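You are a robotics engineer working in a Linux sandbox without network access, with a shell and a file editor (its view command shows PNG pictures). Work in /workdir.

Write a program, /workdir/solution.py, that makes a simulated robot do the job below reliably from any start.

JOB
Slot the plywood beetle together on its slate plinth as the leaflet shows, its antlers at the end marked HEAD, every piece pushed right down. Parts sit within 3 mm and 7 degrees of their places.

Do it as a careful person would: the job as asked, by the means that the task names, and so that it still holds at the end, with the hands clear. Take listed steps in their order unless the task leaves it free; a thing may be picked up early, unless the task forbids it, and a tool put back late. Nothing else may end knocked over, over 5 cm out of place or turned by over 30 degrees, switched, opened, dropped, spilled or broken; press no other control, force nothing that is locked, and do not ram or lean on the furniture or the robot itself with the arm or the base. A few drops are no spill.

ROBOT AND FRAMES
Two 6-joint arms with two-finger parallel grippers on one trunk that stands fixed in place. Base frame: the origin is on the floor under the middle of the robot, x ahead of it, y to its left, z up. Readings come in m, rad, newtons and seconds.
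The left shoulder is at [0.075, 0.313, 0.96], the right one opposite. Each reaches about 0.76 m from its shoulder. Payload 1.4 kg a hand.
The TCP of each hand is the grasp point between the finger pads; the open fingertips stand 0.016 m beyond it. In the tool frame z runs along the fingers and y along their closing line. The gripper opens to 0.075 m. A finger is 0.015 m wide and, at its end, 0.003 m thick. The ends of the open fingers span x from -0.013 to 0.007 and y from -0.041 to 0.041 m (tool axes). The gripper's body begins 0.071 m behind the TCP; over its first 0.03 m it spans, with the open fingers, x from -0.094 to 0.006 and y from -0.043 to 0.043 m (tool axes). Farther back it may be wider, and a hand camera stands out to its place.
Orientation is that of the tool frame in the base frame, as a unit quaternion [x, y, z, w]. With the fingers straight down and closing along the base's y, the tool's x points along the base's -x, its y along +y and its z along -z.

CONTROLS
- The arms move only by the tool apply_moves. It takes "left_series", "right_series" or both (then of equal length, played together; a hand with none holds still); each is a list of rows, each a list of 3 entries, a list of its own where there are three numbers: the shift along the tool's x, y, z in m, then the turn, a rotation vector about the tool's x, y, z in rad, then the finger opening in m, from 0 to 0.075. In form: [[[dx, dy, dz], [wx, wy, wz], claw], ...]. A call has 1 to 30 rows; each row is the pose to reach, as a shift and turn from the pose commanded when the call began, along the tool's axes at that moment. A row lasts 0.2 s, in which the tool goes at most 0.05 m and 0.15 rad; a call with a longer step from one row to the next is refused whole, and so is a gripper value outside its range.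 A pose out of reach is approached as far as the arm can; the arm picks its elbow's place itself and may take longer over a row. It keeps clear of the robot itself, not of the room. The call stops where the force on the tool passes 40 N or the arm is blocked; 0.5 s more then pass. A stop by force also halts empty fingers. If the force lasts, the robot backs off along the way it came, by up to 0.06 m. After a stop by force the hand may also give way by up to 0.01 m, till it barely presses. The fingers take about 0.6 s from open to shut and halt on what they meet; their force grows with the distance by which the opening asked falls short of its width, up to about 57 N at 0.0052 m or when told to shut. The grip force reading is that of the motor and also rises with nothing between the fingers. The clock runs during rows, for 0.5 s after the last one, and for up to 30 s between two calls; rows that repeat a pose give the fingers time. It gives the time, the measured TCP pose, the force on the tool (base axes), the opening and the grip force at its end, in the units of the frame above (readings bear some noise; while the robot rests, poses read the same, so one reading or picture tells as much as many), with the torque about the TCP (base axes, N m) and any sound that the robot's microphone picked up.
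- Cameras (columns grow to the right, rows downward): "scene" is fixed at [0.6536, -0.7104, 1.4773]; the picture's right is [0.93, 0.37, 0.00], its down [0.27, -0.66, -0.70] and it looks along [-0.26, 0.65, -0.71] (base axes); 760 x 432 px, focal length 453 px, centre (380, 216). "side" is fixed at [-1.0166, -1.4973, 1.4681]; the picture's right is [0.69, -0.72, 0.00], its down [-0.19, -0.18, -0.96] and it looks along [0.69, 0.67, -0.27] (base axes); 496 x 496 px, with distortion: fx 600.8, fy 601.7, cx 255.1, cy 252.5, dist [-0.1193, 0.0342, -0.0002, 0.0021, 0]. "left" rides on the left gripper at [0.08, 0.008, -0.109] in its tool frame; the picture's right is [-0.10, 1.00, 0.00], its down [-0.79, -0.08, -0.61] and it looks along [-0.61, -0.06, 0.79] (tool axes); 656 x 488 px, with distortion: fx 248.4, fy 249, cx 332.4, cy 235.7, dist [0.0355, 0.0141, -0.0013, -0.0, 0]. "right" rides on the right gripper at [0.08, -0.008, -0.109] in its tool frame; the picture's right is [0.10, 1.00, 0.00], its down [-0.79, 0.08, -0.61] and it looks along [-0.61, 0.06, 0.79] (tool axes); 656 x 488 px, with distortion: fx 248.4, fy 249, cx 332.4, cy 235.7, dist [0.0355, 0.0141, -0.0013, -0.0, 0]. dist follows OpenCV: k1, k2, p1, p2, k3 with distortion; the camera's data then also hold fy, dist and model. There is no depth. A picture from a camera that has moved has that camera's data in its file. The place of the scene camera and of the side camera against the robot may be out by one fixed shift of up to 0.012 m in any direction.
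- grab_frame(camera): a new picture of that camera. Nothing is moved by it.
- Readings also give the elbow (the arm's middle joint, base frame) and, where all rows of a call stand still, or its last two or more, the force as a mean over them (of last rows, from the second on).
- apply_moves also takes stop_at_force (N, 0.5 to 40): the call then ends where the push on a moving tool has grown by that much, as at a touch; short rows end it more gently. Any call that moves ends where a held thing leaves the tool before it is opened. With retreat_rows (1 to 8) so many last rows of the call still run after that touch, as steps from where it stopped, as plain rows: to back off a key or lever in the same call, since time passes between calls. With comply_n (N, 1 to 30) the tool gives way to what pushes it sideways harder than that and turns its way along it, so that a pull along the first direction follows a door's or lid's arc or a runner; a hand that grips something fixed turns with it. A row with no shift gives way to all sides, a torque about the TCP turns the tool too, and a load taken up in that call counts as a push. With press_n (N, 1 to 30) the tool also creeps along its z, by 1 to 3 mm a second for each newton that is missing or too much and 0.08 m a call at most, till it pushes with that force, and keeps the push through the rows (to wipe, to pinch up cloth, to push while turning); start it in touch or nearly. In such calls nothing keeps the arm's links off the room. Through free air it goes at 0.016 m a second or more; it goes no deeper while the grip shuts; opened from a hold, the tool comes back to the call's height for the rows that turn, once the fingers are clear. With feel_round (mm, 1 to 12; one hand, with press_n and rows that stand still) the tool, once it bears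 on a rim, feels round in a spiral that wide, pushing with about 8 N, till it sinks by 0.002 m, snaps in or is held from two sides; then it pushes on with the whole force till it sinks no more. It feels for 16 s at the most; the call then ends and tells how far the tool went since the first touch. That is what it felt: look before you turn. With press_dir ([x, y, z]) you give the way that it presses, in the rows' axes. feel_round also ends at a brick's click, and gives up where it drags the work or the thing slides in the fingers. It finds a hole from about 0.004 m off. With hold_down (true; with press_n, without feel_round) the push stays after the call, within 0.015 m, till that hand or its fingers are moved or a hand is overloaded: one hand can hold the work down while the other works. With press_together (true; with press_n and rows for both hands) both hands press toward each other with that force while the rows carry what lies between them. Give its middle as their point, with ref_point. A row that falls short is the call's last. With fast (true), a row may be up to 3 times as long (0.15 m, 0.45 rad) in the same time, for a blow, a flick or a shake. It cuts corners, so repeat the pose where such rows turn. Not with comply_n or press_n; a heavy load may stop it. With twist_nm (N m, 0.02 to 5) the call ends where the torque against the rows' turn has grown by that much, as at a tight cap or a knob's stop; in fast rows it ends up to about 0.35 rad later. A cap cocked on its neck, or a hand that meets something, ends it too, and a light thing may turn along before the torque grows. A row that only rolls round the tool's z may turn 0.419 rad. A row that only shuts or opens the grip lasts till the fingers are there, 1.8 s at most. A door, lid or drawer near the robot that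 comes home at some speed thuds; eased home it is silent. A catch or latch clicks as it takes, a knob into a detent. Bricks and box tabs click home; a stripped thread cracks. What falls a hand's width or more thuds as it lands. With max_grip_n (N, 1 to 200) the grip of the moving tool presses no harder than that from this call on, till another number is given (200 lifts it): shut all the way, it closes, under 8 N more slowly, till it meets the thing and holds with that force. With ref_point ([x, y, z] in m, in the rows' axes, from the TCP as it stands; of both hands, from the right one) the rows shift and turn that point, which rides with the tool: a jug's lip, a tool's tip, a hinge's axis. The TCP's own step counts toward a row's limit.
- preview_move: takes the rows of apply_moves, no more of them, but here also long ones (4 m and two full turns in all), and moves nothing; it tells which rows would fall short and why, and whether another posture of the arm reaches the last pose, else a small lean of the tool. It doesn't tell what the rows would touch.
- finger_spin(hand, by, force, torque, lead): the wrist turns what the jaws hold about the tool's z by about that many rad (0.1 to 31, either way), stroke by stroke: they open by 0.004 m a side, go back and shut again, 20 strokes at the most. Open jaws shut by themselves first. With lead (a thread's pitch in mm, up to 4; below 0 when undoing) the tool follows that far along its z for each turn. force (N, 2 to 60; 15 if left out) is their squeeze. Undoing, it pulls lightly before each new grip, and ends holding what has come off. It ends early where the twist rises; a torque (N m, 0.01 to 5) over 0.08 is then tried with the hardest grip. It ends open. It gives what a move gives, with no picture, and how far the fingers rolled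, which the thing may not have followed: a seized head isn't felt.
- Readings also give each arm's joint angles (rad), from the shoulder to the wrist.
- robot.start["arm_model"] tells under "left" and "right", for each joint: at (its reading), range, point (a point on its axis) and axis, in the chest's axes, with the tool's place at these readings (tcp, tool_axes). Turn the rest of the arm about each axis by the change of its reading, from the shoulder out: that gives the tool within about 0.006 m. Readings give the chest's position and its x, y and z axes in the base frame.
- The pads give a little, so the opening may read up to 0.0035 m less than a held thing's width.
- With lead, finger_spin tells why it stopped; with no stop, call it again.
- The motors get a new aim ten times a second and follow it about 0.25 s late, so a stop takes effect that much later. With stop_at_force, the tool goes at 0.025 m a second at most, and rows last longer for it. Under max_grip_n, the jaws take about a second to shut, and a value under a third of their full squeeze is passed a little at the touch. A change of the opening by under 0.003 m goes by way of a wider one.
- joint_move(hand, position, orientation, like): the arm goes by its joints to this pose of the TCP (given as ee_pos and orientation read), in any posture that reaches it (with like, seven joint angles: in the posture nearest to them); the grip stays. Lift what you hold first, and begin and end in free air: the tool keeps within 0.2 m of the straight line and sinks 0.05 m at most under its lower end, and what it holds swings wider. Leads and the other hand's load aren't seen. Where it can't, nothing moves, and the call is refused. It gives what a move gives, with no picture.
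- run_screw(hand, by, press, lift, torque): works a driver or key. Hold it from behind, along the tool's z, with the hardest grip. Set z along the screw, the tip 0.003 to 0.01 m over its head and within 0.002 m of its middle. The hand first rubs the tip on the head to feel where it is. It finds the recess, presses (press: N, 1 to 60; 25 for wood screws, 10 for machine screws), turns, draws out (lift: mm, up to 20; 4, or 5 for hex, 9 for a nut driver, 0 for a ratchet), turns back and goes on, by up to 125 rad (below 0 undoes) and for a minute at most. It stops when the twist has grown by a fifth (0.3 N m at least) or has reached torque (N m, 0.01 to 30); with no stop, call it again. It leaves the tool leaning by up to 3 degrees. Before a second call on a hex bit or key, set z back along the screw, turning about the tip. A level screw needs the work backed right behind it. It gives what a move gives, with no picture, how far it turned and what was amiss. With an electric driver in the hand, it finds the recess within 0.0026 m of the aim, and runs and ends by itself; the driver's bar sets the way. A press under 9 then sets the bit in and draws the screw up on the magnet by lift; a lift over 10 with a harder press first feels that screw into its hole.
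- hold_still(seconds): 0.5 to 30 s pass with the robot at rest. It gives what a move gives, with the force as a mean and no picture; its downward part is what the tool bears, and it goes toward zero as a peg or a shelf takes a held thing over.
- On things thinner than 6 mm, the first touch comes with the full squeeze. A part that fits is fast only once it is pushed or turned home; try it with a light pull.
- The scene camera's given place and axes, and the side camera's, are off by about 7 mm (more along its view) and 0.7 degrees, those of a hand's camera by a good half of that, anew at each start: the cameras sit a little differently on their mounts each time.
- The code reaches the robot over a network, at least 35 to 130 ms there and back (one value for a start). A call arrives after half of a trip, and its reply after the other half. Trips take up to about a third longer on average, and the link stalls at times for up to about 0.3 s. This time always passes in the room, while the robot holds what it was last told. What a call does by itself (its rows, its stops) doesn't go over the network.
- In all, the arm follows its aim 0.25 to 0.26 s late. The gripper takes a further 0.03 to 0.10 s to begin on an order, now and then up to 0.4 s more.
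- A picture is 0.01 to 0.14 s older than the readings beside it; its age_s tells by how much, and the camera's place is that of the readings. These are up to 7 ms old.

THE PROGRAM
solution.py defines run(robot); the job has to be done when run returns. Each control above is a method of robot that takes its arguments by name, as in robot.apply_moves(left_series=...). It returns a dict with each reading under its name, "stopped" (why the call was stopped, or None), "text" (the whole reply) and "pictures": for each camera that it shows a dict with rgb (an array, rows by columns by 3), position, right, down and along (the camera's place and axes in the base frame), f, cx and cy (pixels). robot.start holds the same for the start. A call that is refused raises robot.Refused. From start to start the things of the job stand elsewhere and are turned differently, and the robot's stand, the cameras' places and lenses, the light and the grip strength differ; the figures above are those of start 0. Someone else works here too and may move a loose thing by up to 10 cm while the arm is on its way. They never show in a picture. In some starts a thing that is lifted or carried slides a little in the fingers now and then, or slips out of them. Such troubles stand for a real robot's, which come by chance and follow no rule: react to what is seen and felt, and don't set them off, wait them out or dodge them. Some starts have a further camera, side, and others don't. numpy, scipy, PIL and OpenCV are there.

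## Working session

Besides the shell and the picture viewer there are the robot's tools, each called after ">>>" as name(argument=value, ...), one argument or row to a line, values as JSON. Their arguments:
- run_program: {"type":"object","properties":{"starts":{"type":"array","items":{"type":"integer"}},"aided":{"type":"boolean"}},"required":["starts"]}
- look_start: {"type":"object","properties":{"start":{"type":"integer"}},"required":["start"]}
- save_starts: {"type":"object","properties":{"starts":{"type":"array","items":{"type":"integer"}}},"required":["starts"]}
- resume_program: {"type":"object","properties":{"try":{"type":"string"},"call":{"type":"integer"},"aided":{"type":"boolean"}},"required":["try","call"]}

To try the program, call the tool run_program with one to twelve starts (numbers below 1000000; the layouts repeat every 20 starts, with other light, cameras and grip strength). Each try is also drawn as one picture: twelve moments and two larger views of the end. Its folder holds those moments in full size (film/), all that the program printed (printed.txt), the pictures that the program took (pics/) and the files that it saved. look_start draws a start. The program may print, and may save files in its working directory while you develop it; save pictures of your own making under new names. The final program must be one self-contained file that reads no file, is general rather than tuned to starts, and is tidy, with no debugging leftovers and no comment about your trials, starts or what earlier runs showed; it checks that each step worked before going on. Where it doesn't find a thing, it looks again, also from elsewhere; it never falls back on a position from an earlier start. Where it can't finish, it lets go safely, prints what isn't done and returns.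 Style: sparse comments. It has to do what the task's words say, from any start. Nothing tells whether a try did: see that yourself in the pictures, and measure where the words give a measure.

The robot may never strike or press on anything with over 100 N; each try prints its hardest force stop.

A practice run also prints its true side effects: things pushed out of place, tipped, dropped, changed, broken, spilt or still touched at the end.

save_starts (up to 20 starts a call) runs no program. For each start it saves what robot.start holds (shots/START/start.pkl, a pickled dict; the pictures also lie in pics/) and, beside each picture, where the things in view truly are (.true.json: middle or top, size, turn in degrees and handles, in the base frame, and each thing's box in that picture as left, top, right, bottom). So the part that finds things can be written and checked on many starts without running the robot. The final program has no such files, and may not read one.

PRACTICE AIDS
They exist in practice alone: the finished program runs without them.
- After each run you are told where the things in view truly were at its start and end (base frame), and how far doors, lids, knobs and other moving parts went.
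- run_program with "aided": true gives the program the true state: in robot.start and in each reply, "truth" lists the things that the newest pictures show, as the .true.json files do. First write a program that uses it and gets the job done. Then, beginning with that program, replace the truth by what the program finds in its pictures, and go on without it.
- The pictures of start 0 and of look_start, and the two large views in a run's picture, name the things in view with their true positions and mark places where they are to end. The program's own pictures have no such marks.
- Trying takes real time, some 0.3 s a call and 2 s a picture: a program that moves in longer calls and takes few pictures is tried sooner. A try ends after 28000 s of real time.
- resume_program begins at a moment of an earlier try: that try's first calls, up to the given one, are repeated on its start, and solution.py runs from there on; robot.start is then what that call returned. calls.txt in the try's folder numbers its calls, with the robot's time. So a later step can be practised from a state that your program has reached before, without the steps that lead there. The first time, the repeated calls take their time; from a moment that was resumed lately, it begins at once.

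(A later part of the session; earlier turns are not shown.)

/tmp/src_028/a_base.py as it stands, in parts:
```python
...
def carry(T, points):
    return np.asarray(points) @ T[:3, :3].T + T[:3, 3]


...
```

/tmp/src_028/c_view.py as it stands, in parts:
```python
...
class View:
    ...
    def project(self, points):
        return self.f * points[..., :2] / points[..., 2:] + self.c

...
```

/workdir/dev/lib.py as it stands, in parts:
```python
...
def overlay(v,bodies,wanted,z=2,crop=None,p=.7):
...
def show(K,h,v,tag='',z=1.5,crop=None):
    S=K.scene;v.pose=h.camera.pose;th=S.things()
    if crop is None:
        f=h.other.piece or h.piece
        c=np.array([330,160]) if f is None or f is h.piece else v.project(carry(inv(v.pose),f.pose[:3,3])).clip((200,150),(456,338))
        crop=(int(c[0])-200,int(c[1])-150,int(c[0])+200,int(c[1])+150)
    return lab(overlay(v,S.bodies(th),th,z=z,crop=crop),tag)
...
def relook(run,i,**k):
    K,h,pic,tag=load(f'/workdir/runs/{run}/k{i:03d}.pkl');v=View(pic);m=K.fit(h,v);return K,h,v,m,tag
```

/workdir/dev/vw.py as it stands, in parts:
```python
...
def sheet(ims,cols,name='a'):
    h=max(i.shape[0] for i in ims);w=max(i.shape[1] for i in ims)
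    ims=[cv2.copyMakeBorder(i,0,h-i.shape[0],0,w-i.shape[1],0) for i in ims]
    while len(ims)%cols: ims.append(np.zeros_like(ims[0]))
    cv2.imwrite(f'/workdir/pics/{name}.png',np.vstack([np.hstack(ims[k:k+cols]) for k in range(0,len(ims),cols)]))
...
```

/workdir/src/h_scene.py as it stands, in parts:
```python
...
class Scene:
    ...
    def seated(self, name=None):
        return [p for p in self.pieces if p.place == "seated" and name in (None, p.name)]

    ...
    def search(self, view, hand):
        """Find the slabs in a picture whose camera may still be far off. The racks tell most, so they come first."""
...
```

```bash
cd /workdir; dev/lg 030_start256 230
```

```text
   0 ##### 5 call 388 cpu 1
   1 ===== large rib left True cost 0.8 lean 0 tilt 18 [-20.2   0.   42.8] 
  10 LOOK 1 l grasp 0.52/1336
  14 grasp miss [-0.2 -0.1 -1.6] [-0.5  0.9  0.   0.   0.   0. ]
  16 in [-1.2  0.1  0.1] [0.8 0.5 1.5]
  19 width 0.0052
  36 watch 3.9 [-0.2 -1.9  2.2  0.8  0.6  0.3]
  49 LOOK 2 r observe 0.62/1578 held 0.63/72 [-1.4  0.  -2.4  0.7  1.  -3.2] true [6.4 4.8 0.6]
  52 LOOK 3 l observe 0.62/1599 held 0.51/65 [-0.6  0.1 -0.7  0.7  1.9 -8.7] true [ 6.5  5.3 -0.1]
  58 peck [-1.3  0.2 29.7 -1.4  8.8  1.7] [ 5.4 -5.3  1.4] [-0.2  0.4  0.   0.   0.   0. ]
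  64 down [-1.9  0.1 14.7 -1.9  8.8  1.7] [ 1.3 -1.6  1.6]
  69 down [-0.2  0.1  2.9  0.2  1.5  3. ] [ 1.1 -0.4  1.1]
  73 pressed [-0.7 -2.5 -3.5 -1.8  9.2 -0.2] [ 2.2 -2.7 12.3]
  80 LOOK 4 r settled 0.61/1500 held 0.54/57 [-1.2  0.1 -0.8  1.1 -2.7 -9.1] true [7.2 4.2 0. ]
  80 seen [-0.3 -0.   2.   1.8 -0.9  1.5]
  87 LOOK 5 r stays 0.61/1603
  87 seated? large rib [ 0.   0.  -0.   2.  -1.5 -5. ] 0.54 82
  87 ##### 6 call 413 cpu 3
  87 ===== large rib left True cost 2.4 lean 6 tilt 12 [-19.6   0.   43.9] 
  98 LOOK 6 l grasp 0.50/1093
 102 grasp miss [-0.2  0.1 -1.3] [-0.4  0.5  0.   0.   0.   0. ]
 104 in [-2.6 -0.7 -1. ] [-7.1  0.6 -0.2]
 108 width 0.0053
 131 watch 3.9 [-0.2 -1.9  2.2  0.8  0.6  0.3]
 143 LOOK 7 r observe 0.61/1531 held 0.65/78 [-2.   0.  -1.2  0.6 -1.7 -4.2] true [6.3 4.2 0.7]
 150 refit large rib 3.8 0.45 [ 1.2  0.  -3.7  0.2 33.9  1.7]
 150 LOOK 8 l observe 0.60/1599 held 0.37/67 [-1.6  0.1 -0.4  0.6  1.5 -8. ] true [6.3 4.5 0.3]
 163 peck [-1.6  1.  29.9 -0.2  6.5  3.4] [ 4.6 -6.2  1.8] [-0.2  0.2  0.   0.   0.   0. ]
 168 down [-1.6 -0.  12.4 -0.   6.8  9.1] [ 6.8 -6.5  2.8]
 175 down [-0.1  0.6 11.3  7.5 -0.1 10.7] [ 4.  -4.1  6.3]
 180 pressed [-0.8 -0.7  8.5  7.6 -1.7  8.5] [ 1.7 -4.  16.1]
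 184 pressed [-1.3  0.4  8.6 10.2 -7.7  9.8] [ 2.2 -4.2 15.2]
 192 LOOK 9 r settled 0.60/1501 held 0.60/65 [-2.1  0.  -2.1  1.   1.5 -8.6] true [5.  2.7 1.1]
 192 seen [ -4.8   1.8  10.4  15.4 -11.7   9.6]
 196 LOOK 10 l drive 0.61/1582 held 0.46/62 [-1.5  0.  -0.7 -0.2  2.8 -9.3] true [5.8 3.6 0.1]
 210 peck [ 0.3 -0.3  2.6 -4.   2.4  4.7] [-1.9  1.2  1.4] [-0.9  1.2  0.   0.   0.   0. ]
 215 pressed [ 0.5 -2.  -0.6 -5.4  4.4  1.1] [ 2.6 -3.8 12.9]
 224 LOOK 11 r settled 0.59/1466 held 0.49/65 [-2.6  0.  -2.2  0.3 30.5 -9.7] true [ 7.6  5.1 -0.2]
 224 seen [ 0.1 -0.9  0.6 -2.  24.8  2.7]
 233 LOOK 12 r stays 0.60/1584
 233 seated? large rib [-0.2  0.1  0.1  9.3 -4.3 -1. ] 0.57 81
 233 ##### 7 call 446 cpu 8
 233 ===== middle rib right True cost 2.4 lean 0 tilt -30 [19.8  0.  38.2] 
 251 LOOK 13 r grasp 0.60/1226
 255 grasp miss [4.  2.2 4.2] [-0.3  0.9  0.   0.   0.   2.3]
 258 grasp miss [-1.   0.3 -0.2] [ 2.3 -0.8  3.   0.   0.   2.3]
 259 in [-0.9 -0.5 -0.8] [-6.6 -9.5  0.9]
 262 width 0.0052
 272 watch 6.6 [-0.5 -1.1  1.2  0.9 -0.2 -0.7]
 285 LOOK 14 l observe 0.62/1653 held 0.69/76 [-0.4 -0.  -0.8 -0.2 -6.   0.1] true [4.1 8.1 1. ]
 289 LOOK 15 r observe 0.58/1488 held 0.49/64 [-1.1  0.1  0.1  1.1  2.6  2.3] plinth 0.19/53 true [4.7 7.4 0.3]
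 296 peck [ 0.3 -1.9 22.5  2.  -2.   4.1] [ 0.8 -0.7  0.8] [ 1.1 -0.4  1.2  0.   0.   1.1]
 301 down [ 0.7 -1.3  8.5  1.3 -1.1 -3.1] [-0.5 -0.4  2.4]
 307 down [-0.2  0.   0.4  0.7 -1.6 -2.7] [-2.2 -1.7  4.9]
 311 pressed [-0.2 -1.1 -1.1  2.7 -9.  -0.9] [ 3.7  0.2 12.6]
 318 LOOK 16 l settled 0.60/1328 held 0.55/45 [-1.1  0.1 -0.1  1.1  1.3  2.5] true [ 5.6  6.  -0.4]
 318 seen [-0.5 -0.2  0.2  3.8  1.  -1.2]
 326 LOOK 17 l stays 0.62/1483
 326 seated? middle rib [ 0.  -0.  -0.1 -1.2 -3.  -5.2] 0.59 61
 326 ##### 8 call 472 cpu 11
 326 ===== middle rib left True cost 0.9 lean 0 tilt 18 [15.1  0.  37.5] 
 335 LOOK 18 l grasp 0.58/1183
 337 grasp miss [-2.2  0.9 -1.9] [-0.5  0.6  0.   0.   0.   0. ]
 339 in [-3.   1.3  0.4] [-2.2 -0.9  1.8]
 341 grasp miss [-1.5  0.  -0.7] [-0.5  0.6  0.   0.   0.   0. ]
 343 in [-0.6  0.  -0.2] [-0.6 -0.1  1.9]
 347 width 0.0051
 369 watch 6.0 [-0.2 -1.9  2.1  1.   0.5 -0.4]
 378 LOOK 19 r observe 0.60/1819 held 0.60/41 [  0.9   0.   -2.8  -0.  -41.7  -1.4] true [5.8 5.8 0.7]
 382 LOOK 20 l observe 0.61/1887 held 0.43/87 [  0.3   0.2  -2.4  -0.4 -45.9  -5.9] true [5.6 5.5 0.8]
 389 peck [-2.   1.1 24.  -2.6  6.4 -0.7] [ 5.  -8.9  1.2] [-0.2  0.3  0.   0.   0.   0. ]
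 393 down [-0.4 -0.2 12.7 -2.5  3.4  4. ] [-1.4  3.5  1.3]
 398 down [ 0.8 -0.3  1.4 -1.3  1.8  6.1] [-0.3  2.   2.3]
 403 pressed [-0.8  0.8 -2.6  0.6  7.5  4.9] [-5.5  4.7  8.6]
 410 LOOK 21 r settled 0.61/1704 held 0.57/23 [ -0.1   0.2  -2.6  -0.4 -49.5  -6.1] true [4.7 3.8 1. ]
 410 seen [-1.6  1.6 -0.9 -4.1  0.9  6.6]
 418 LOOK 22 r stays 0.61/1798
 418 seated? middle rib [ 0.1  0.3  0.   2.6 -1.6  1. ] 0.54 38
 418 ##### 9 call 500 cpu 13
 418 ===== neck shield left True cost 3.0 lean 0 tilt -36 [21.9  0.  33.5] 
 433 refit neck shield -0.5 0.34 [-0.   0.  -0.   2.3  0.  -0.1]
 433 LOOK 23 l grasp 0.53/1038 neck shield 0.34/69
 439 grasp miss [ 0.3 -1.   0.5] [-0.3  0.5  0.   0.   0.   0. ]
 441 in [-0.9 -0.4 -0.5] [-1.6  1.5  1.6]
 445 width 0.0052
 456 !! apply_moves 509 stopped in row 17 (left hand): the held thing left the tool; the commanded pose is now the measured one
 456 !! slipped neck shield
 462 watch 3.0 [-0.2 -1.2  1.6  0.6  0.6 -0.5]
 471 refit neck shield 17.3 0.08 [-14.7  -1.2  -0.   11.    0.   28.4]
 471 LOOK 24 l spot 0.56/702 neck shield 0.07/86
 480 trace [('-12 0.16/97', array([522.1, 264.7])), ('-12 0.16/96', array([522.1, 264.7])), ('-11 0.18/88', array([516.1, 258.7])), ('-11 0.18/88', array([516.1, 258.7])), ('-14 0.15/101', array([522.1, 264.7])), ('-14 0.15/101', 
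 488 watch 4.8 [ 0.8 -0.4  0.4  0.5  0.3  1.4]
 502 refit neck shield 17.6 0.05 [-32.1   2.4   0.  -22.3   0.1 125.4]
 502 LOOK 25 r spot 0.56/706 neck shield 0.05/63
 508 trace [('-4 0.23/80', array([528.2, 264.5])), ('-4 0.23/80', array([528.2, 264.5])), ('-8 0.18/85', array([522.2, 258.5])), ('-8 0.18/85', array([522.2, 258.5])), ('-10 0.22/77', array([510.2, 270.5])), ('-9 0.22/78', array([
 527 trials rack [('-138', '0.13'), ('-118', '0.16'), ('-130', '0.14'), ('-121', '0.14'), ('-147', '0.12'), ('-127', '0.13')]
 528 trials rack [('-49', '0.22'), ('257', '0.62'), ('-36', '0.26'), ('-43', '0.22'), ('-141', '0.10'), ('257', '0.62')]
 529 trials rack [('-129', '0.08'), ('-124', '0.07'), ('-141', '0.07'), ('-136', '0.08'), ('-148', '0.08'), ('-145', '0.06')]
 530 trials plinth [('164', '0.52'), ('-55', '0.19'), ('-20', '0.26')]
 530 survey left [False, True, True] 0.57/1464
 542 trials rack [('97', '0.39'), ('378', '0.64'), ('-134', '0.14'), ('-144', '0.13'), ('-68', '0.12'), ('-50', '0.15')]
 543 trials rack [('-82', '0.04'), ('0', '0.00'), ('0', '0.00'), ('-423', '0.12'), ('-73', '0.06'), ('0', '0.00'), ('208', '0.63')]
 544 trials rack [('-366', '0.08'), ('-167', '0.08'), ('-153', '0.06'), ('-175', '0.08'), ('-145', '0.14'), ('205', '0.63'), ('-9', '0.27')]
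 544 trials plinth [('176', '0.55'), ('167', '0.56'), ('167', '0.55'), ('155', '0.52'), ('180', '0.56')]
 545 survey right [True, True, True] 0.61/2313
 555 trials rack [('0', '0.00'), ('0', '0.00'), ('0', '0.00'), ('0', '0.00'), ('0', '0.00')]
 556 trials rack [('-9', '0.31'), ('222', '0.63'), ('-6', '0.32'), ('-164', '0.09'), ('-3', '0.32'), ('-134', '0.17'), ('221', '0.63')]
 557 trials rack [('0', '0.00'), ('0', '0.00'), ('0', '0.00'), ('0', '0.00'), ('0', '0.00'), ('0', '0.00'), ('0', '0.00')]
 557 trials plinth [('-1', '0.44'), ('-3', '0.44'), ('7', '0.44')]
 558 survey left [True, True, True] 0.59/718
 564 trials rack [('318', '0.65'), ('313', '0.64'), ('313', '0.64'), ('322', '0.66'), ('-196', '0.13'), ('300', '0.64'), ('317', '0.65')]
 564 trials rack [('0', '0.00'), ('0', '0.00'), ('0', '0.00'), ('0', '0.00'), ('0', '0.00'), ('0', '0.00'), ('0', '0.00')]
 565 trials rack [('0', '0.00'), ('0', '0.00'), ('0', '0.00'), ('0', '0.00'), ('0', '0.00'), ('0', '0.00'), ('0', '0.00')]
 565 trials plinth [('-362', '0.06'), ('-392', '0.06'), ('-84', '0.18'), ('59', '0.53'), ('71', '0.55')]
 565 survey right [True, True, True] 0.63/1130
 576 trials rack [('14', '0.71'), ('14', '0.72'), ('14', '0.72'), ('-8', '0.39'), ('14', '0.72')]
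 577 trials rack [('232', '0.66'), ('-12', '0.34'), ('-20', '0.31'), ('-22', '0.31'), ('-29', '0.32'), ('-10', '0.34'), ('231', '0.65')]
 577 trials rack [('-20', '0.35'), ('-26', '0.02'), ('-25', '0.25'), ('-3', '0.25'), ('14', '0.67')]
 578 trials plinth [('95', '0.55'), ('-26', '0.23'), ('-40', '0.20'), ('93', '0.55')]
 578 survey left [True, True, True] 0.60/1050
 590 trials rack [('-351', '0.05'), ('-276', '0.10'), ('-540', '0.05'), ('-168', '0.16'), ('98', '0.59'), ('-17', '0.34'), ('95', '0.60')]
 593 trials rack [('88', '0.61'), ('86', '0.61'), ('86', '0.61'), ('-35', '0.19'), ('84', '0.61'), ('75', '0.59'), ('84', '0.61')]
 594 trials rack [('-78', '0.02'), ('89', '0.62'), ('-22', '0.38'), ('-53', '0.10'), ('-112', '0.01'), ('-78', '0.10'), ('86', '0.62')]
 595 trials plinth [('246', '0.58'), ('107', '0.42'), ('-7', '0.28'), ('188', '0.52'), ('232', '0.58')]
 595 survey right [True, True, True] 0.58/1361
 608 watch 2.9 [-0.2 -1.4  1.8  0.2  0.   0.1]
 620 refit neck shield 5.0 0.12 [ -7.5  -4.4  -0.    0.9  -0.1 -54.4]
 620 LOOK 26 l spot 0.58/767 neck shield 0.16/58
 630 trace [('1 0.32/40', array([522. , 288.4])), ('1 0.35/36', array([522. , 288.4])), ('-2 0.26/39', array([522. , 282.4])), ('-2 0.26/39', array([522. , 282.4])), ('-2 0.22/39', array([516. , 270.4])), ('-2 0.22/39', array([516
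 639 watch 4.5 [ 0.8 -0.4  0.4  0.5  0.3  1.4]
 655 refit neck shield 20.6 0.13 [ 17.2   7.9   0.  -15.    0.   40.2]
 655 LOOK 27 r spot 0.57/705 neck shield 0.05/50
 662 trace [('-5 0.23/75', array([522.1, 282.5])), ('-5 0.23/79', array([522.1, 282.5])), ('-9 0.23/82', array([504.1, 282.5])), ('-10 0.21/82', array([504.1, 282.5])), ('-9 0.22/79', array([522.1, 282.5])), ('-9 0.22/79', array([
 662 END Stopped: the neck shield is not to be found standing. Not done: neck shield, tail rib, antlers, head piece, wing case, wing case, name plate.
```

View /workdir/runs/030_start256/film.png

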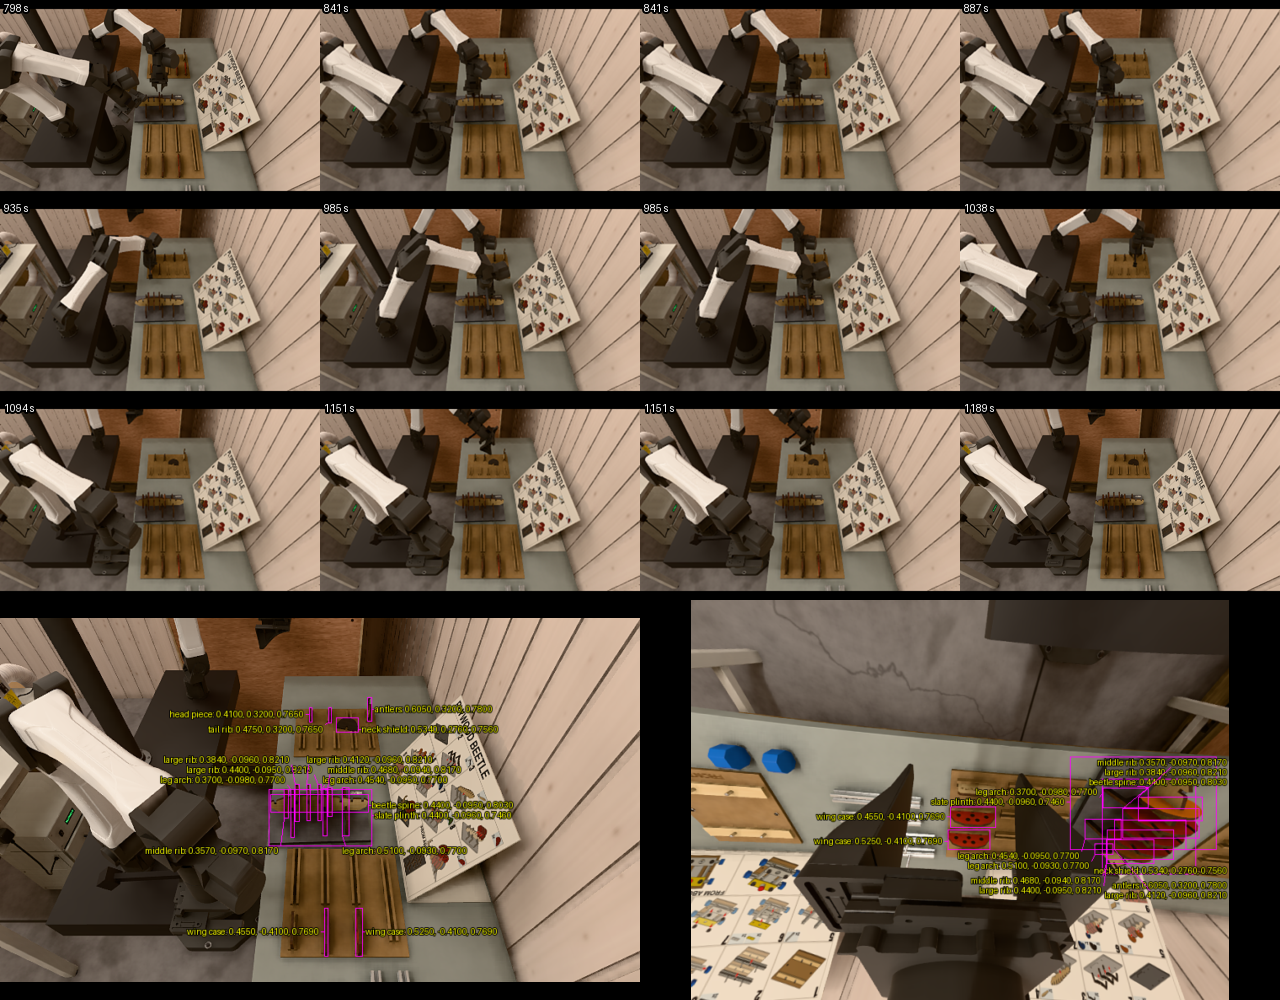

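```bash
cd /workdir; cat > /tmp/sl.py <<'EOF'
import glob,re,numpy as np
for f in sorted(glob.glob('/workdir/runs/0[123]*/log.txt')):
    name='';prev=None;ev=[];n=0
    for l in open(f):
        if '=====' in l: name=l.split('===== ')[1].strip()[:70];prev=np.zeros(6);n+=1
        m=re.search(r'LOOK (\d+) .*held (\S+)/(\d+) \[([^\]]*)\]',l)
        if m and prev is not None:
            v=np.array([float(x) for x in m.group(4).split()])
            if len(v)!=6: continue
            d=v-prev
            if np.hypot(d[0],d[2])>4.5 or abs(d[4])>70: ev.append((n,name[:12],l.split()[4],d[[0,2,4]].round(0).tolist()))
            prev=v
        if 'left the tool' in l: ev.append((n,name,'OUT'))
    print(f.split('/')[3],n,*ev)
EOF
python /tmp/sl.py | cut -c1-330
```

```text
011_start23 1
014_start34 1
014_start43 15 (7, '6 call 139 l', 'entry', [-5.0, -0.0, 8.0])
015_start51 16 (3, '2 call 130 l', 'entry', [-2.0, -4.0, 0.0]) (3, '2 call 130 l', 'entry', [3.0, 4.0, -8.0])
015_start54 15
015_start62 2 (2, '1 call 60 le', 'peck', [-0.0, -6.0, 5.0])
015_start63 0
016_start62 0
017_start51 0
018_start54 0
020_start103 16
020_start104 16
020_start80 4 (4, 'spine right ', 'observe', [-4.0, -6.0, 56.0]) (4, 'spine right ', 'settled', [-11.0, 1.0, 226.0])
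020_start87 13 (4, 'spine right ', 'observe', [0.0, -8.0, -20.0]) (13, 'antlers righ', 'observe', [4.0, -3.0, 1.0])
020_start88 12
020_start92 4 (1, 'leg arch lef', 'enter', [3.0, 3.0, -98.0]) (1, 'leg arch lef', 'enter', [-3.0, -3.0, 76.0]) (1, 'leg arch lef', 'enter', [2.0, 3.0, -88.0]) (4, 'spine right True cost 20.5 lean 18 tilt -36 [47.1  0.  59.7]', 'OUT') (4, 'spine right ', 'observe', [-10.0, -13.0, -54.0]) (4, 'spine right ', 'run', [-13.0, -4.0, 7
021_start100 4 (1, 'leg arch lef', 'tow', [-6.0, -1.0, 40.0]) (4, 'spine right ', 'run', [2.0, -9.0, -49.0]) (4, 'spine right ', 'run', [-15.0, -14.0, -22.0])
021_start107 17
021_start116 11
021_start121 13 (1, 'leg arch rig', 'observe', [1.0, 4.0, -86.0]) (1, 'leg arch rig', 'tow', [5.0, 2.0, -78.0]) (4, 'spine right ', 'observe', [2.0, -5.0, 11.0]) (7, 'large rib le', 'observe', [4.0, -18.0, -12.0]) (12, 'antlers left', 'observe', [8.0, -7.0, 69.0]) (12, 'antlers left', 'observe', [-16.0, -11.0, 113.0])
021_start132 4 (4, 'spine right True cost 17.5 lean 15 tilt -36 [18.9  0.  56.7]', 'OUT') (4, 'spine right ', 'run', [-3.0, 9.0, 180.0])
021_start139 7 (2, 'leg arch lef', 'observe', [-2.0, -11.0, 130.0]) (4, 'spine right ', 'observe', [-1.0, -10.0, -2.0]) (7, 'large rib left True cost 11.9 lean 15 tilt -6 [-13.2   0.   46.6]', 'OUT')
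022_start120 3 (2, 'large rib 3 cost 15.3 lean 18 tilt 12 overlap 20 [-8.   0.  47.4]', 'OUT')
022_start140 3 (1, 'spine 7 cost 14.6 lean 18 tilt 6 overlap 16 [-10.    0.   57.3]', 'OUT') (2, 'large rib 7 cost 14.6 lean 18 tilt 12 overlap 20 [-8.   0.  47.4]', 'OUT')
022_start141 3 (1, 'spine 7 cost 14.6 lean 18 tilt 0 overlap 24 [10.  0. 54.]', 'OUT')
022_start152 2
022_start161 3
022_start172 3 (1, 'spine 3 cost 15.6 lean 18 tilt 0 overlap 24 [10.  0. 54.]', 'OUT') (2, 'large rib 3 cost 19.2 lean 21 tilt -12 overlap 20 [ 8.   0.  47.4]', 'OUT') (3, 'antlers 3 cost 21.9 lean 21 tilt -6 overlap 24 [31.7  0.  53. ]', 'OUT')
023_start180 5
023_start181 5 (1, 'leg arch rig', 'tow', [5.0, 2.0, -136.0])
023_start192 16 (1, 'leg arch lef', 'tow', [6.0, 5.0, -130.0]) (1, 'leg arch lef', 'settled', [2.0, 1.0, -80.0])
023_start199 5
024_start200 17 (1, 'leg arch lef', 'enter', [2.0, 5.0, -74.0])
024_start201 14 (11, 'neck shield ', 'observe', [-2.0, 5.0, -33.0])
024_start205 17 (13, 'antlers left', 'observe', [7.0, 1.0, -50.0]) (13, 'antlers left', 'observe', [14.0, -1.0, 42.0]) (13, 'antlers left', 'settled', [11.0, -3.0, 0.0])
024_start207 17 (2, 'leg arch rig', 'observe', [-4.0, 4.0, 73.0])
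024_start208 17 (15, 'wing case ri', 'observe', [-1.0, 2.0, -95.0]) (15, 'wing case ri', 'settled', [0.0, -1.0, 96.0])
024_start216 17 (13, 'head piece l', 'observe', [-5.0, 0.0, -8.0])
024_start217 16 (2, 'leg arch rig', 'observe', [5.0, -1.0, 4.0]) (11, 'tail rib lef', 'observe', [-2.0, -5.0, 18.0])
024_start219 16 (2, 'leg arch lef', 'observe', [-2.0, -4.0, 76.0]) (12, 'tail rib lef', 'observe', [-4.0, -0.0, -2.0])
025_start205 0
025_start208 0
027_start220 17 (3, 'leg arch rig', 'observe', [-6.0, 0.0, 4.0])
027_start221 20 (3, 'leg arch rig', 'enter', [-1.0, 4.0, 80.0])
027_start222 17
027_start225 17
027_start229 16
027_start230 16 (15, 'wing case ri', 'observe', [-10.0, 0.0, 2.0])
027_start232 16 (1, 'leg arch lef', 'tow', [4.0, 4.0, -60.0]) (3, 'leg arch rig', 'observe', [3.0, 4.0, -9.0])
027_start239 17
028_start243 16
028_start244 16
028_start246 16 (13, 'head piece l', 'observe', [-5.0, 0.0, 10.0])
028_start247 20 (14, 'head piece l', 'observe', [-7.0, 0.0, 9.0]) (17, 'wing case ri', 'drive', [2.0, -0.0, -150.0]) (17, 'wing case ri', 'observe', [-1.0, 1.0, 138.0])
028_start248 18 (11, 'tail rib lef', 'observe', [-5.0, -0.0, -6.0]) (18, 'name plate r', 'observe', [-4.0, -3.0, 76.0])
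028_start251 16 (1, 'leg arch rig', 'observe', [-6.0, 1.0, -1.0])
028_start253 1
028_start254 16
028_start255 16
028_start256 7 (1, 'leg arch rig', 'observe', [3.0, -3.0, 108.0]) (1, 'leg arch rig', 'observe', [-4.0, -2.0, -47.0]) (6, 'large rib le', 'observe', [-1.0, -5.0, 5.0]) (7, 'large rib left True cost 0.8 lean 0 tilt 18 [-20.2   0.   42.8]', 'OUT')
028_start257 16
028_start258 16 (1, 'leg arch rig', 'observe', [-6.0, 1.0, 10.0]) (1, 'leg arch rig', 'observe', [10.0, -4.0, 5.0]) (3, 'leg arch rig', 'settled', [1.0, -9.0, 15.0]) (4, 'spine right ', 'observe', [4.0, -4.0, 10.0]) (5, 'large rib le', 'observe', [2.0, 14.0, 22.0]) (5, 'large rib le', 'observe', [-2.0, -11.0, -11.0]) (6, 'large 
029_start256 0
030_start256 5 (5, 'neck shield left True cost 3.0 lean 0 tilt -36 [21.9  0.  33.5]', 'OUT')
```

```bash
cd /workdir; awk '/=====/{n++} n>=13 && n<=18' runs/028_start247/log.txt | cut -c1-170 | grep -v "^.....down\|watch"
```

```text
1731 ===== head piece left True cost 1.1 lean 0 tilt -12 [-11.8   0.   31.1] 
1742 refit head piece 3.5 0.29 [-0.5 -0.2 -0.  43.2  0.  -1.6]
1742 LOOK 65 l grasp 0.52/687 head piece 0.19/43
1758 LOOK 66 l seek 0.63/796
1758 ===== head piece left True cost 1.1 lean 0 tilt -12 [-11.8   0.   31.1] 
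1769 refit head piece 10.8 0.31 [ 8.9  0.  -0.  37.1  0.   0.1]
1769 LOOK 67 l grasp 0.54/667 head piece 0.31/47
1773 grasp miss [-2.7 -0.2 -1.2] [-0.1  0.2  0.   0.   0.   0. ]
1776 grasp miss [-0.9 -0.6 -1.5] [-1.6  0.6 -0.5  0.   0.   0. ]
1777 in [-1.7 -0.5  1.2] [-0.4 -1.5  1.6]
1780 width 0.0049
1813 LOOK 68 r observe 0.64/1596 held 0.60/39 [-7.3 -0.   0.3 -0.1  9.3  0.6] true [ 9.7 -1.5 -3.7]
1817 LOOK 69 l observe 0.50/1650 held 0.48/40 [-8.5 -0.1  0.9  1.2  3.1 -1.5] leg arch 0.27/134 true [10.3 -0.7 -4.4]
1817 !! out of reach
1869 LOOK 70 r observe 0.55/1113 held 0.58/32 [-9.5 -0.1  0.3  0.8  7.2 -1.5] true [ 9.1 -0.1 -4.2]
1873 LOOK 71 l observe 0.55/1611 held 0.64/40 [-8.9 -0.1  0.5  0.6  2.8 -1.9] true [ 9.3  0.1 -4.4]
1878 grasp miss [-1.8  0.4  0.1] [-0.4  0.2 -0.1  0.   0.   0. ]
1882 set down [ 0.8  0.5 -0.2 -0.3 -4.9  0.7] [ 1.  -1.8  3.1]
1891 LOOK 72 r set_down 0.54/1137
1891 ===== head piece left True cost 0.2 lean 0 tilt 0 [14.  0. 24.] 
1906 LOOK 73 l grasp 0.50/1586
1910 grasp miss [0.4 1.  0.4] [-0.2  0.1 -0.1  0.   0.   0. ]
1912 in [ 0.2  1.4 -2. ] [-0.3  0.7  0.8]
1917 width 0.0053
1956 LOOK 74 r observe 0.62/1276 held 0.50/35 [-0.2  0.  -0.5  0.  -6.8 -0.1] true [ 9.7 -0.9 -4. ]
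1960 LOOK 75 l observe 0.54/1684 held 0.59/42 [-0.1  0.1  0.  -2.3 -9.8 -1. ] plinth 0.16/79 true [ 9.8 -0.9 -4.2]
1967 peck [ 0.8  0.6 14.9  4.8 -0.9  1.8] [-0.2 -0.9  1.4] [-0.1  0.  -0.   0.   0.   0. ]
1979 pressed [ 2.8  5.9 -3.2 23.4 -4.7 -3.3] [-1.  -0.7  9.7]
1989 LOOK 76 r settled 0.61/1086 held 0.47/23 [ -0.7   0.1   0.3  -2.3 -16.8  -0.9] true [ 9.1 -0.4 -3.9]
1989 seen [ 1.   0.8 -0.7 13.  -4.4 -2.6]
1999 LOOK 77 r stays 0.62/1248
1999 seated? head piece [ 0.   0.4 -0.5 -9.6  3.3  4.4] 0.56 37
1999 ##### 13 call 431 cpu 88
2002 ===== wing case right True cost 11.3 lean 0 tilt 54 [-24.3   0.   44.8] 
2025 LOOK 78 r grasp 0.48/1378 name plate 0.32/85
2029 grasp miss [-0.3 -0.7  0.6] [0. 0. 0. 0. 0. 0.]
2030 in [ 0.   0.3 -0.1] [-0.1 -0.6  1.4]
2033 width 0.0049
2062 LOOK 79 l observe 0.53/1568 held 0.61/103 [-0.3 -0.  -0.1 -1.1 -1.   0.6] large rib 0.32/44 true [10.  -0.6 -4.6]
2066 LOOK 80 r observe 0.61/1654 held 0.50/74 [-0.8 -0.2 -0.2  0.6  0.7  3.5] plinth 0.27/66 true [10.1 -0.2 -4.4]
2074 peck [-0.8 -0.9 21.1 -5.9  1.5  0.1] [ 2.   4.6 -0.3] [0. 0. 0. 0. 0. 0.]
2094 peck [-0.4 -0.3 19.9 -3.6  4.8 -1.1] [3.7 8.7 0.2] [0. 0. 0. 0. 0. 0.]
2115 peck [-0.1 -1.  22.  -2.4  2.3 -2.9] [1.7 8.2 0.2] [0. 0. 0. 0. 0. 0.]
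2133 pressed [-3.6  2.6 -5.7  0.8 10.3 16.9] [-0.6 -2.4  9.8]
2141 LOOK 81 l settled 0.51/1521 held 0.46/61 [ 0.2 -0.2  0.6 -0.2  3.   3.5] leg arch 0.31/55 large rib 0.29/41 true [10.2 -0.7 -4.8]
2141 seen [-0.1  2.9 -0.1  4.9 -6.5 10.9]
2152 LOOK 82 l stays 0.51/1559 leg arch 0.35/55
2152 seated? wing case [  -0.     0.3   -3.  -118.     3.3    5.8] 0.49 73
2152 ##### 14 call 465 cpu 94
2153 ===== wing case right True cost 2.5 lean 0 tilt 12 [-16.3   0.   47.7] 
2166 LOOK 83 r grasp 0.56/1156
2170 grasp miss [-0.8 -1.6 -0.4] [0.1 0.6 0.  0.  0.  0. ]
2171 in [-0.3 -1.6  0.1] [-0.7 -1.1  1.8]
2175 width 0.0049
2196 LOOK 84 l observe 0.50/1325 held 0.62/95 [-2.5  0.  -1.6 -0.9 -0.9  0.8] large rib 0.35/49 large rib 0.33/54 true [10.   0.5 -4.5]
2201 refit wing case 6.6 0.43 [ -3.1  -0.   -3.3   2.3 -10.5  -0.5]
2201 LOOK 85 r observe 0.56/1953 held 0.43/80 [ -4.9   0.1  -4.2  -0.1 -15.3   3. ] plinth 0.32/143 true [13.1  0.1 -1.3]
2213 peck [-0.8 -1.3 21.2  0.2  6.5 -1.6] [3.2 5.8 1.6] [0.1 0.3 0.  0.  0.  0. ]
2232 pressed [ -2.9  -5.7   1.2 -10.9   4.3 -11.2] [ 2.6  3.6 13.7]
2240 LOOK 86 l settled 0.49/1313 held 0.58/71 [-2.9  0.1 -1.  -0.2  1.2  4.4] large rib 0.24/43 true [10.5 -0.4 -4.2]
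2240 seen [  3.9  -1.6  11.   -5.8   4.6 -14. ]
2248 refit wing case 7.6 0.44 [   0.8   -0.    -0.5   -2.  -145.7   -0.8]
2248 LOOK 87 r drive 0.54/2092 held 0.44/76 [  -1.4    0.1   -1.3   -0.7 -148.8    4.7] plinth 0.33/149 true [12.9  0.2 -3.4]
2248 !! out of reach
2304 LOOK 88 l observe 0.50/1088 held 0.60/54 [ -2.3   0.1   0.1  -2.  -10.5   3.8] leg arch 0.17/48 middle rib 0.28/43 large rib 0.31/80 neck shield 0.26/45 true [ 9.2 -
2308 LOOK 89 r observe 0.49/1294 held 0.49/94 [ -1.6   0.2   0.5  -1.7 -22.6   5.5] leg arch 0.35/77 leg arch 0.28/125 true [ 9.3 -1.2 -5.7]
2314 grasp miss [-0.5  0.5 -1. ] [-0.9  0.3  0.   0.   0.   0. ]
2317 set down [-0.7  0.1  1.1  1.1  0.5  1.7] [-1.  -0.6  4.1]
2319 set down [-0.6  0.4  0.6  3.  -3.6  1.8] [-0.4 -1.5  4.1]
2329 LOOK 90 l set_down 0.43/1087 leg arch 0.12/53 middle rib 0.20/46 large rib 0.27/77 large rib 0.25/63 neck shield 0.24/48
2329 ===== wing case left True cost 1.5 lean 0 tilt 6 [-15.1   0.   47.7] 
2347 LOOK 91 l grasp 0.53/1279 plinth 0.13/108
2350 grasp miss [-0.5 -0.2  0.3] [-0.  0. -0.  0.  0.  0.]
2352 in [-0.6 -0.   0.1] [-2.5  1.4  0.8]
2355 width 0.0049
2379 LOOK 92 r observe 0.55/1049 held 0.63/96 [-0.6 -0.  -0.9  0.1 -1.5  0.5] true [10.7 -1.9 -3.5]
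2384 refit plinth -0.1 0.16 [ 0.   0.  -0.   0.  -0.  -0.3]
2384 LOOK 93 l observe 0.55/2847 held 0.50/53 [-0.4 -0.  -0.  -1.8  0.7  1.6] plinth 0.16/176 true [10.6 -1.1 -3.8]
2394 peck [-1.   1.  22.3  4.7  3.7  2.2] [-1.1  0.5  0.7] [-0.  0. -0.  0.  0.  0.]
2412 pressed [-0.9 -1.5 -2.7 -4.   4.1 -1.9] [ 0.7 -1.7 10.8]
2420 LOOK 94 r settled 0.55/950 held 0.57/64 [-0.3  0.   0.2 -1.3  1.   1.4] true [10.5 -0.7 -4.7]
2420 seen [ 0.3 -1.4 -0.5 -4.4  0.7 -0.4]
2428 LOOK 95 r stays 0.55/978 leg arch 0.33/54
2428 seated? wing case [ 0.2 -0.5 -0.1 16.2 -1.4  0.1] 0.55 82
2428 ##### 15 call 532 cpu 110
```

```bash
cd /workdir; awk '/=====/{n++} n>=15 && n<=17' runs/028_start248/log.txt | cut -c1-150 | grep -v "^.....down\|watch" | head -90
```

```text
1887 ===== wing case right True cost 1.5 lean 0 tilt 0 [14.  0. 48.] 
1899 refit wing case 2.8 0.27 [-0.4 -0.   0.  -3.8 -0.   0.1]
1899 LOOK 74 r grasp 0.47/1315 wing case 0.26/116
1903 grasp miss [-1.2  1.2 -2. ] [-0.4  0.2  0.   0.   0.   0. ]
1906 in [-0.9  1.   0.9] [-0.9  0.8  1.4]
1909 width 0.0049
1947 LOOK 75 l observe 0.62/1263 held 0.65/115 [-0.4 -0.   0.   1.3  2.1 -0.8] true [-2.3 10.7 -0.5]
1953 refit wing case -2.0 0.34 [ 0.9  0.  -2.6 -2.1 -5.6 -0.2]
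1953 LOOK 76 r observe 0.49/1394 held 0.33/96 [-0.3 -0.1 -0.   3.4  3.9 -1.4] neck shield 0.33/77 wing case 0.33/96 true [-2.2 10.9 -0.5]
1962 peck [ 1.2 -0.2 20.8  0.5 -5.   1.9] [ 0.6 -0.8  1.3] [-0.2  0.1  0.   0.   0.   0. ]
1978 pressed [  0.3  -8.6   2.8 -23.8  -2.6   1.3] [-6.7 -3.1 12.1]
1990 LOOK 77 l settled 0.60/1157 held 0.64/88 [-0.1 -0.1 -0.4  3.7  5.2 -1.1] true [-1.1 10.7 -1. ]
1990 seen [ -0.7  -3.1   8.7 -14.1   7.8  -0.4]
1996 pressed [  0.9  -4.8   4.3 -21.6   1.7   0.5] [ 2.   1.4 13.1]
2008 LOOK 78 l settled 0.61/1162 held 0.63/90 [ 0.  -0.1 -0.   4.   9.9 -0.9] true [-1.3 10.5 -0.8]
2008 seen [-0.4 -1.7  8.4 -8.5 13.3 -1. ]
2021 peck [ -0.   -7.    6.5 -22.8   6.2   2.2] [6.1 1.1 6.9] [-0.6  0.2  0.   0.   0.   0. ]
2024 nudge [  0.4  -7.6   5.8 -27.2   5.5   2.1] [ 1.6 -0.1  7.2]
2030 LOOK 79 l enter 0.57/1176 held 0.61/93 [ 0.3 -0.1  0.1  3.9  6.  -1.1] large rib 0.26/57 true [-1.9 11.1 -0.3]
2038 refit wing case -1.9 0.29 [   0.3   -0.     0.7   -1.  -118.8    0. ]
2038 LOOK 80 r enter 0.42/1422 held 0.27/88 [-0.6 -0.  -0.2  4.   5.7 -0.6] spine 0.25/110 large rib 0.34/175 large rib 0.31/150 large rib 0.32/90 win
2038 seen [  0.7  -7.2   6.  -27.4   1.2   4.2]
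2064 peck [-0.2  1.7 23.1  0.8 -2.4  0.6] [-0.1 -1.3  0.8] [-1.8  0.2  0.   0.   0.   0.9]
2080 pressed [-0.7 -2.9 14.6 -0.9  7.8  2.3] [ 2.9 -0.1 15.4]
2091 LOOK 81 l settled 0.61/1199 held 0.65/106 [-0.2 -0.  -0.6  4.4  5.8 -0.3] true [-1.7 10.2 -1. ]
2091 seen [-0.7 -1.3 19.1 11.8 16.5  5.5]
2099 refit wing case -2.9 0.27 [  0.7   0.   -2.   -0.8 -22.4  -0. ]
2099 LOOK 82 r drive 0.47/1411 held 0.24/92 [-1.  -0.  -0.2  4.2  4.2  0.2] neck shield 0.28/86 wing case 0.24/92 true [-0.7  9.6 -1.1]
2118 peck [-0.6 -2.4 17.8 -6.8  6.5  1.4] [4.4 0.2 7.2] [-0.7  0.7  0.   0.   0.   0.9]
2122 nudge [ -0.2  -4.2  11.4 -10.1   3.8   1.6] [-3.7 -2.6  2.7]
2141 peck [ 0.3  1.1 21.2 -1.7 -4.   2.6] [ 0.6 -1.3  2.1] [-1.7  0.9  0.   0.   0.   0.9]
2161 pressed [  4.5 -13.3  -0.1 -53.7 -12.2   1.6] [ 0.6  0.8 12.1]
2172 LOOK 83 l settled 0.57/1176 held 0.62/92 [-1.  -0.  -0.3  4.1  6.5  0.3] large rib 0.26/59 true [-2.1 10.3 -0.9]
2172 seen [ -0.1 -11.2   3.6 -45.3   0.5  -0.6]
2181 refit wing case -0.1 0.30 [-0.1  0.  -0.8 -0.2  5.3 -0.1]
2181 LOOK 84 r drive 0.41/1442 held 0.30/89 [-1.  -0.  -0.4  3.9  6.4  0.3] spine 0.21/107 large rib 0.30/156 wing case 0.30/89 true [-1.4 10.2 -1.1]
2208 peck [-0.2  3.8 22.6 -2.  -4.4 -0.3] [ 0.2 -0.6  1.9] [-3.3  0.8  0.   0.   0.   0.9]
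2233 peck [ 0.5  1.4 21.7 -2.7 -2.8  2.4] [ 0.5 -0.6  1.4] [-1.8  1.   0.   0.   0.   0.9]
2258 peck [ 1.   1.7 21.5  1.2 -4.6  0.9] [ 1.4 -1.1  1.2] [-2.4  0.8  0.   0.   0.   0.9]
2285 peck [ 0.1  1.7 20.9 -4.  -1.3 -0.6] [-0.2 -1.2  0.8] [-2.9  0.4  0.   0.   0.   0.9]
2312 peck [-0.1  2.4 22.4 -2.8 -5.7  2.6] [ 1.1 -1.3  1.3] [-3.1  0.6  0.   0.   0.   0.9]
2338 peck [-0.1  2.6 22.   1.5 -1.9 -2. ] [ 0.2 -0.1  1.2] [-3.1  0.5  0.   0.   0.   0.9]
2370 peck [-0.3  2.8 22.2 -1.  -1.6 -0.3] [ 0.6 -1.2  2. ] [-2.9  0.9  0.   0.   0.   0.9]
2396 peck [ 0.4  2.7 21.4 -4.2 -4.1  2.4] [-0.2 -1.   2.6] [-2.8  1.2  0.   0.   0.   0.9]
2415 pressed [  1.7 -11.5  -0.7 -42.5  -6.5   2.4] [ 1.4  0.5 12.4]
2425 LOOK 85 l settled 0.58/1159 held 0.60/89 [-1.  -0.  -0.2  3.8  7.9  0.2] large rib 0.28/64 true [-1.5 10.  -0.4]
2425 seen [  0.3  -9.4   4.7 -33.1   4.1  -1.9]
2434 refit wing case 9.1 0.28 [-0.4 -0.  -0.3 -0.1 48.8  0.2]
2434 LOOK 86 r drive 0.42/1433 held 0.28/89 [-1.5 -0.1 -0.5  3.5 56.   0.2] spine 0.31/116 large rib 0.33/148 large rib 0.32/92 neck shield 0.32/97 wi
2458 peck [ 0.6  2.5 22.5 -0.  -0.1 -0.2] [ 1.1 -0.9  0.8] [-2.9  0.9  0.   0.   0.   0.9]
2523 LOOK 87 l observe 0.60/1000 held 0.59/77 [-0.9 -0.1 -0.6  3.6 13.3  0.3] plinth 0.34/51 true [ 4.2  9.6 -0.6]
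2526 LOOK 88 r observe 0.54/1628 held 0.50/114 [-1.2 -0.1 -0.   2.5 11.1  0.6] true [ 4.6  9.2 -0.9]
2531 grasp miss [ 0.2 -0.7 -1.9] [-1.2  0.4  0.   0.   0.   0.4]
2535 set down [ 0.   0.4 -0.3 -2.8  0.2  1. ] [-0.6 -0.9  3.5]
2544 LOOK 89 l set_down 0.61/1001
2544 ===== wing case right True cost 1.0 lean 0 tilt 12 [-15.2   0.   42.8] 
2556 refit wing case 3.4 0.41 [-0.4  0.1  0.1 -5.2  0.4  0.5]
2556 LOOK 90 r grasp 0.54/1650
2563 grasp miss [ 0.6 -0.3 -1. ] [-0.6  0.2  0.   0.   0.   0.2]
2564 in [ 0.9 -0.4  1.2] [-0.6 -0.8  1.7]
2567 width 0.0052
2609 LOOK 91 l observe 0.56/1250 held 0.65/117 [ 0.5  0.  -2.7 -1.6 24.1  0.7] large rib 0.22/80 large rib 0.23/47 large rib 0.18/45 true [-1.7 10.5 -
2615 refit wing case -10.2 0.35 [ 1.   0.  -2.3 -1.3  6.4 -0.7]
2615 LOOK 92 r observe 0.46/1184 held 0.36/52 [ 0.3 -0.1 -2.9  1.1 18.9  1.8] spine 0.07/49 large rib 0.30/74 large rib 0.35/96 true [-1.5 10.4 -1.6]
2627 peck [-0.4 -0.4 21.4  1.9 -1.2  1.5] [1.5 0.4 1.3] [-0.3  0.1  0.   0.   0.   0.1]
2651 pressed [-1.9  5.3  5.8 15.6  2.6 -3. ] [-1.1 -0.2 14.1]
2659 pressed [-2.3  5.1  5.4  9.7  0.1 -5. ] [-7.6 -3.9 12.4]
2672 LOOK 93 l settled 0.62/1163 held 0.64/85 [ 0.3 -0.1 -2.9  0.8 16.4  1.7] true [-0.5 10.1 -1.3]
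2672 seen [ 0.8  2.3  9.3 -1.7 -4.8 -0. ]
2684 wiggled [-1.3 -1.2  7.5 -9.5 -5.3 -1. ] [-6.5 -2.6  2.2]
2693 wiggled [-0.4  0.5  6.3 -3.7 -9.  -1.4] [-9.4 -4.   2.7]
2698 pressed [-1.5  0.5  3.9 -4.5 -9.2 -1.5] [ 0.   0.3 11.8]
2707 LOOK 94 l settled 0.62/1144 held 0.61/77 [ 1.2 -0.1 -3.4  0.6 18.3  1.5] true [-2.1 10.4 -1.1]
2707 seen [ -0.6   0.2   5.  -10.3 -10.4  -2.9]
2722 peck [-0.9 -0.8 10.2 -1.7  5.4 -6. ] [6.1 1.9 9.8] [-1.3  0.2  0.   0.   0.   0.1]
2728 LOOK 95 l enter 0.60/1140 held 0.66/83 [ 0.3 -0.1 -2.6  0.3 15.7  1.6] true [-1.3 10.2 -1.2]
2734 LOOK 96 r enter 0.55/1163 held 0.45/50 [ 0.6 -0.1 -2.8 -0.1 16.1  1.4] true [-1.3 10.  -1. ]
2734 seen [-1.1  0.8 11.3 -8.   1.6 -5. ]
2747 peck [ 0.9  0.3 11.1  3.5  0.6 -0.9] [5.9 2.7 8.5] [-1.1 -0.3  0.   0.   0.  -2.3]
2751 nudge [ 0.8  0.4 10.5  3.6  0.6 -1. ] [5.2 0.8 7.3]
2756 LOOK 97 r enter 0.50/1142 held 0.47/42 [ 0.6 -0.1 -2.9  0.1 16.6  1.5] large rib 0.29/60 large rib 0.29/87 true [-2.6  9.7 -1.7]
2756 seen [ 1.4 -0.7  1.8 -2.7 -1.4 -0.6]
2763 pressed [ 0.8  1.8 -1.8  8.2  3.2  2. ] [-4.6 -2.6 10.6]
2773 LOOK 98 l settled 0.63/1129 held 0.61/64 [ 1.3 -0.1 -2.7  0.2 20.7  1.2] true [-1.9 10.  -1.1]
2773 seen [ 0.1  1.1  0.4  1.5  5.8 -2.4]
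2785 LOOK 99 l stays 0.61/1174
2785 seated? wing case [  -0.4   -1.5   -0.6 -125.     1.3   -4.8] 0.54 97
2785 ##### 14 call 564 cpu 125
2786 ===== wing case right True cost 2.7 lean 0 tilt 24 [-11.6   0.   50.7] 
2795 LOOK 100 r grasp 0.48/927
```

```bash
cd /workdir/dev; grep -h "seated? wing" ../runs/02[4-8]*/log.txt | awk '{$1="";print}' | cut -c19-80 | sort -t' ' -k5 | pr -3 -t -w200; cat > _t.py <<'EOF'
from lib import *
ims=[]
for run,i in (('028_start248',99),('028_start247',82)):
    K,h,v,m,tag=relook(run,i);p=K.scene.seated('wing case')[0];print(p.off/MM)
    v.pose=h.camera.pose;c=v.project(carry(inv(v.pose),carry(p.pose,[0,0,.02]))).astype(int);crop=(c[0]-90,max(c[1]-70,0),c[0]+90,max(c[1]-70,0)+140)
    ims+= [show(K,h,v,z=5,crop=crop),overlay(v,[],[],z=5,crop=crop)]
sheet(ims,2)
EOF
python _t.py
```

```text
 [ 0.2 0.2 -0. -27.5 1.6 -2.6] 0.60 76				    [ 0.1 -0.5 -0.5 13.5 -4.2 -7.6] 0.59 62			       [ -0.1 0.4 -2.1 -70.7 2.6 -0.2] 0.57 94
 [ 0.1 -1.1 -0. -5. 0. 2.6] 0.63 59				    [ 0.2 1.8 -0.5 91.9 2.3 -1.2] 0.64 74			       [ -0.1 -0.4 -2.1 -99.4 0.4 2.2] 0.56 100
 [ 0. -1.1 -0.1 -1.9 -0.5 3.1] 0.52 85				    [ -0.4 -1.5 -0.6 -125. 1.3 -4.8] 0.54 97			       [ -0.4 -0.5 -2.2 -125.5 -7.7 4.4] 0.58 77
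 [ 0.2 -0.3 -0.1 -13.4 -0.5 -1. ] 0.61 75			    [ 0.2 1.9 -0.7 -3.1 -5.5 15.5] 0.50 70			       [ -0.1 -0.3 -2.5 -119.4 -8.4 3. ] 0.56 83
 [ -0.2 -1.1 -0.1 -14.6 0.2 2.1] 0.57 63			    [ -0.1 -2. -0.7 -83.7 -0.4 -4.3] 0.49 104			       [ -0. 0.3 -3. -118. 3.3 5.8] 0.49 73
 [ 0.2 -0. -0.1 -3.4 1.2 0.1] 0.55 73				    [ 0.1 -1.4 -0.8 5.7 -1. -3.5] 0.68 58			       [-0.1 1.1 -0.2 -3.1 -4. 2.5] 0.51 107
 [ 0.2 -0.5 -0.1 16.2 -1.4 0.1] 0.55 82				    [ 0.1 -0.6 -0.9 -66. 1.2 4. ] 0.58 88			       [ -0.2 -0.1 0. -10.5 0.2 3. ] 0.54 79
 [ 0.1 -1.1 -0.2 -1.9 -1. 0.6] 0.58 67				    [ 0. 0.5 -1.1 -60.9 1. -2.2] 0.52 95			       [ -0.4 -0.3 0. -11.4 0.2 2. ] 0.53 48
 [ 0.2 0.2 -0.2 47.4 0.5 1. ] 0.56 50				    [ -0.4 -0.6 -1.5 -124.9 -0.2 3. ] 0.54 123			       [ 0. -0.1 0.2 -2.7 -3.2 2.7] 0.50 63
 [ 0. -1.1 -0.3 -2.4 -2.8 -3.1] 0.57 72				    [ -0. 0.8 -1.5 -64.4 -2.3 -4.8] 0.56 104			       [ 0. -1.2 0.6 37.6 -0.2 -7. ] 0.52 39
 [ 0.2 -0.9 -0.3 -8.6 2.3 4. ] 0.58 91				    [ -0.3 -0.6 -1.6 -121.8 -9.2 3.4] 0.53 99			       [ 0.2 3.3 12.6 -131. 9.9 90.2] 0.52 153
 [ 0.1 -1.2 -0.3 3.2 -0.3 0.7] 0.46 71				    [ -0.3 0.7 -1.6 -69.1 2. 4.2] 0.57 97			       [ 0.2 3.3 12.6 -131.1 9.6 90.1] 0.60 130
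 [ 0.1 -1.2 -0.4 -1.5 3.1 3.8] 0.58 77				    [ 0.1 0.2 -1.6 -75.2 3.9 5.2] 0.54 99			       [ 0. 3.5 13.2 -136.3 8.1 89.6] 0.46 202
 [ -0. -1.3 -0.4 -11. -3.3 -5.5] 0.52 58			    [ -0.4 0.1 -1.8 -51.8 0.5 0.1] 0.48 67			       [-0.2 -0.5 -0.2 3.1 2.5 5. ] 0.53 33
 [ -0.3 1. -0.4 -12.2 0.8 8.4] 0.43 56				    [ 0. 0.9 -1.8 -54.4 -3.2 7.7] 0.64 70			       [-0.4 -1.3 -0.7 3.5 1.2 -1.3] 0.68 37
 [ -0.1 -1.1 -0.4 7.8 3.8 -10.1] 0.53 80			    [ -0.3 0.3 -1.9 -120.7 -7.1 2.9] 0.55 76			       [ -1.1 1.4 7.1 -104.8 32.8 54.3] 0.56 109
 [ 0.4 1.1 -0.4 79.2 1.8 -2.1] 0.55 48				    [ -0.1 -0.8 -1.9 -85.9 0.4 3.9] 0.51 82			       [-0.5 -0.9 0. 8.4 0.2 3.8] 0.55 102
 [ -0.2 -0.7 -0.5 -86.4 -1.5 -3.7] 0.47 103
[ -0.11   0.34  -1.58 -61.81   3.04  -2.42]
[ -0.04   0.3   -3.   -82.67   2.41   3.07]
```

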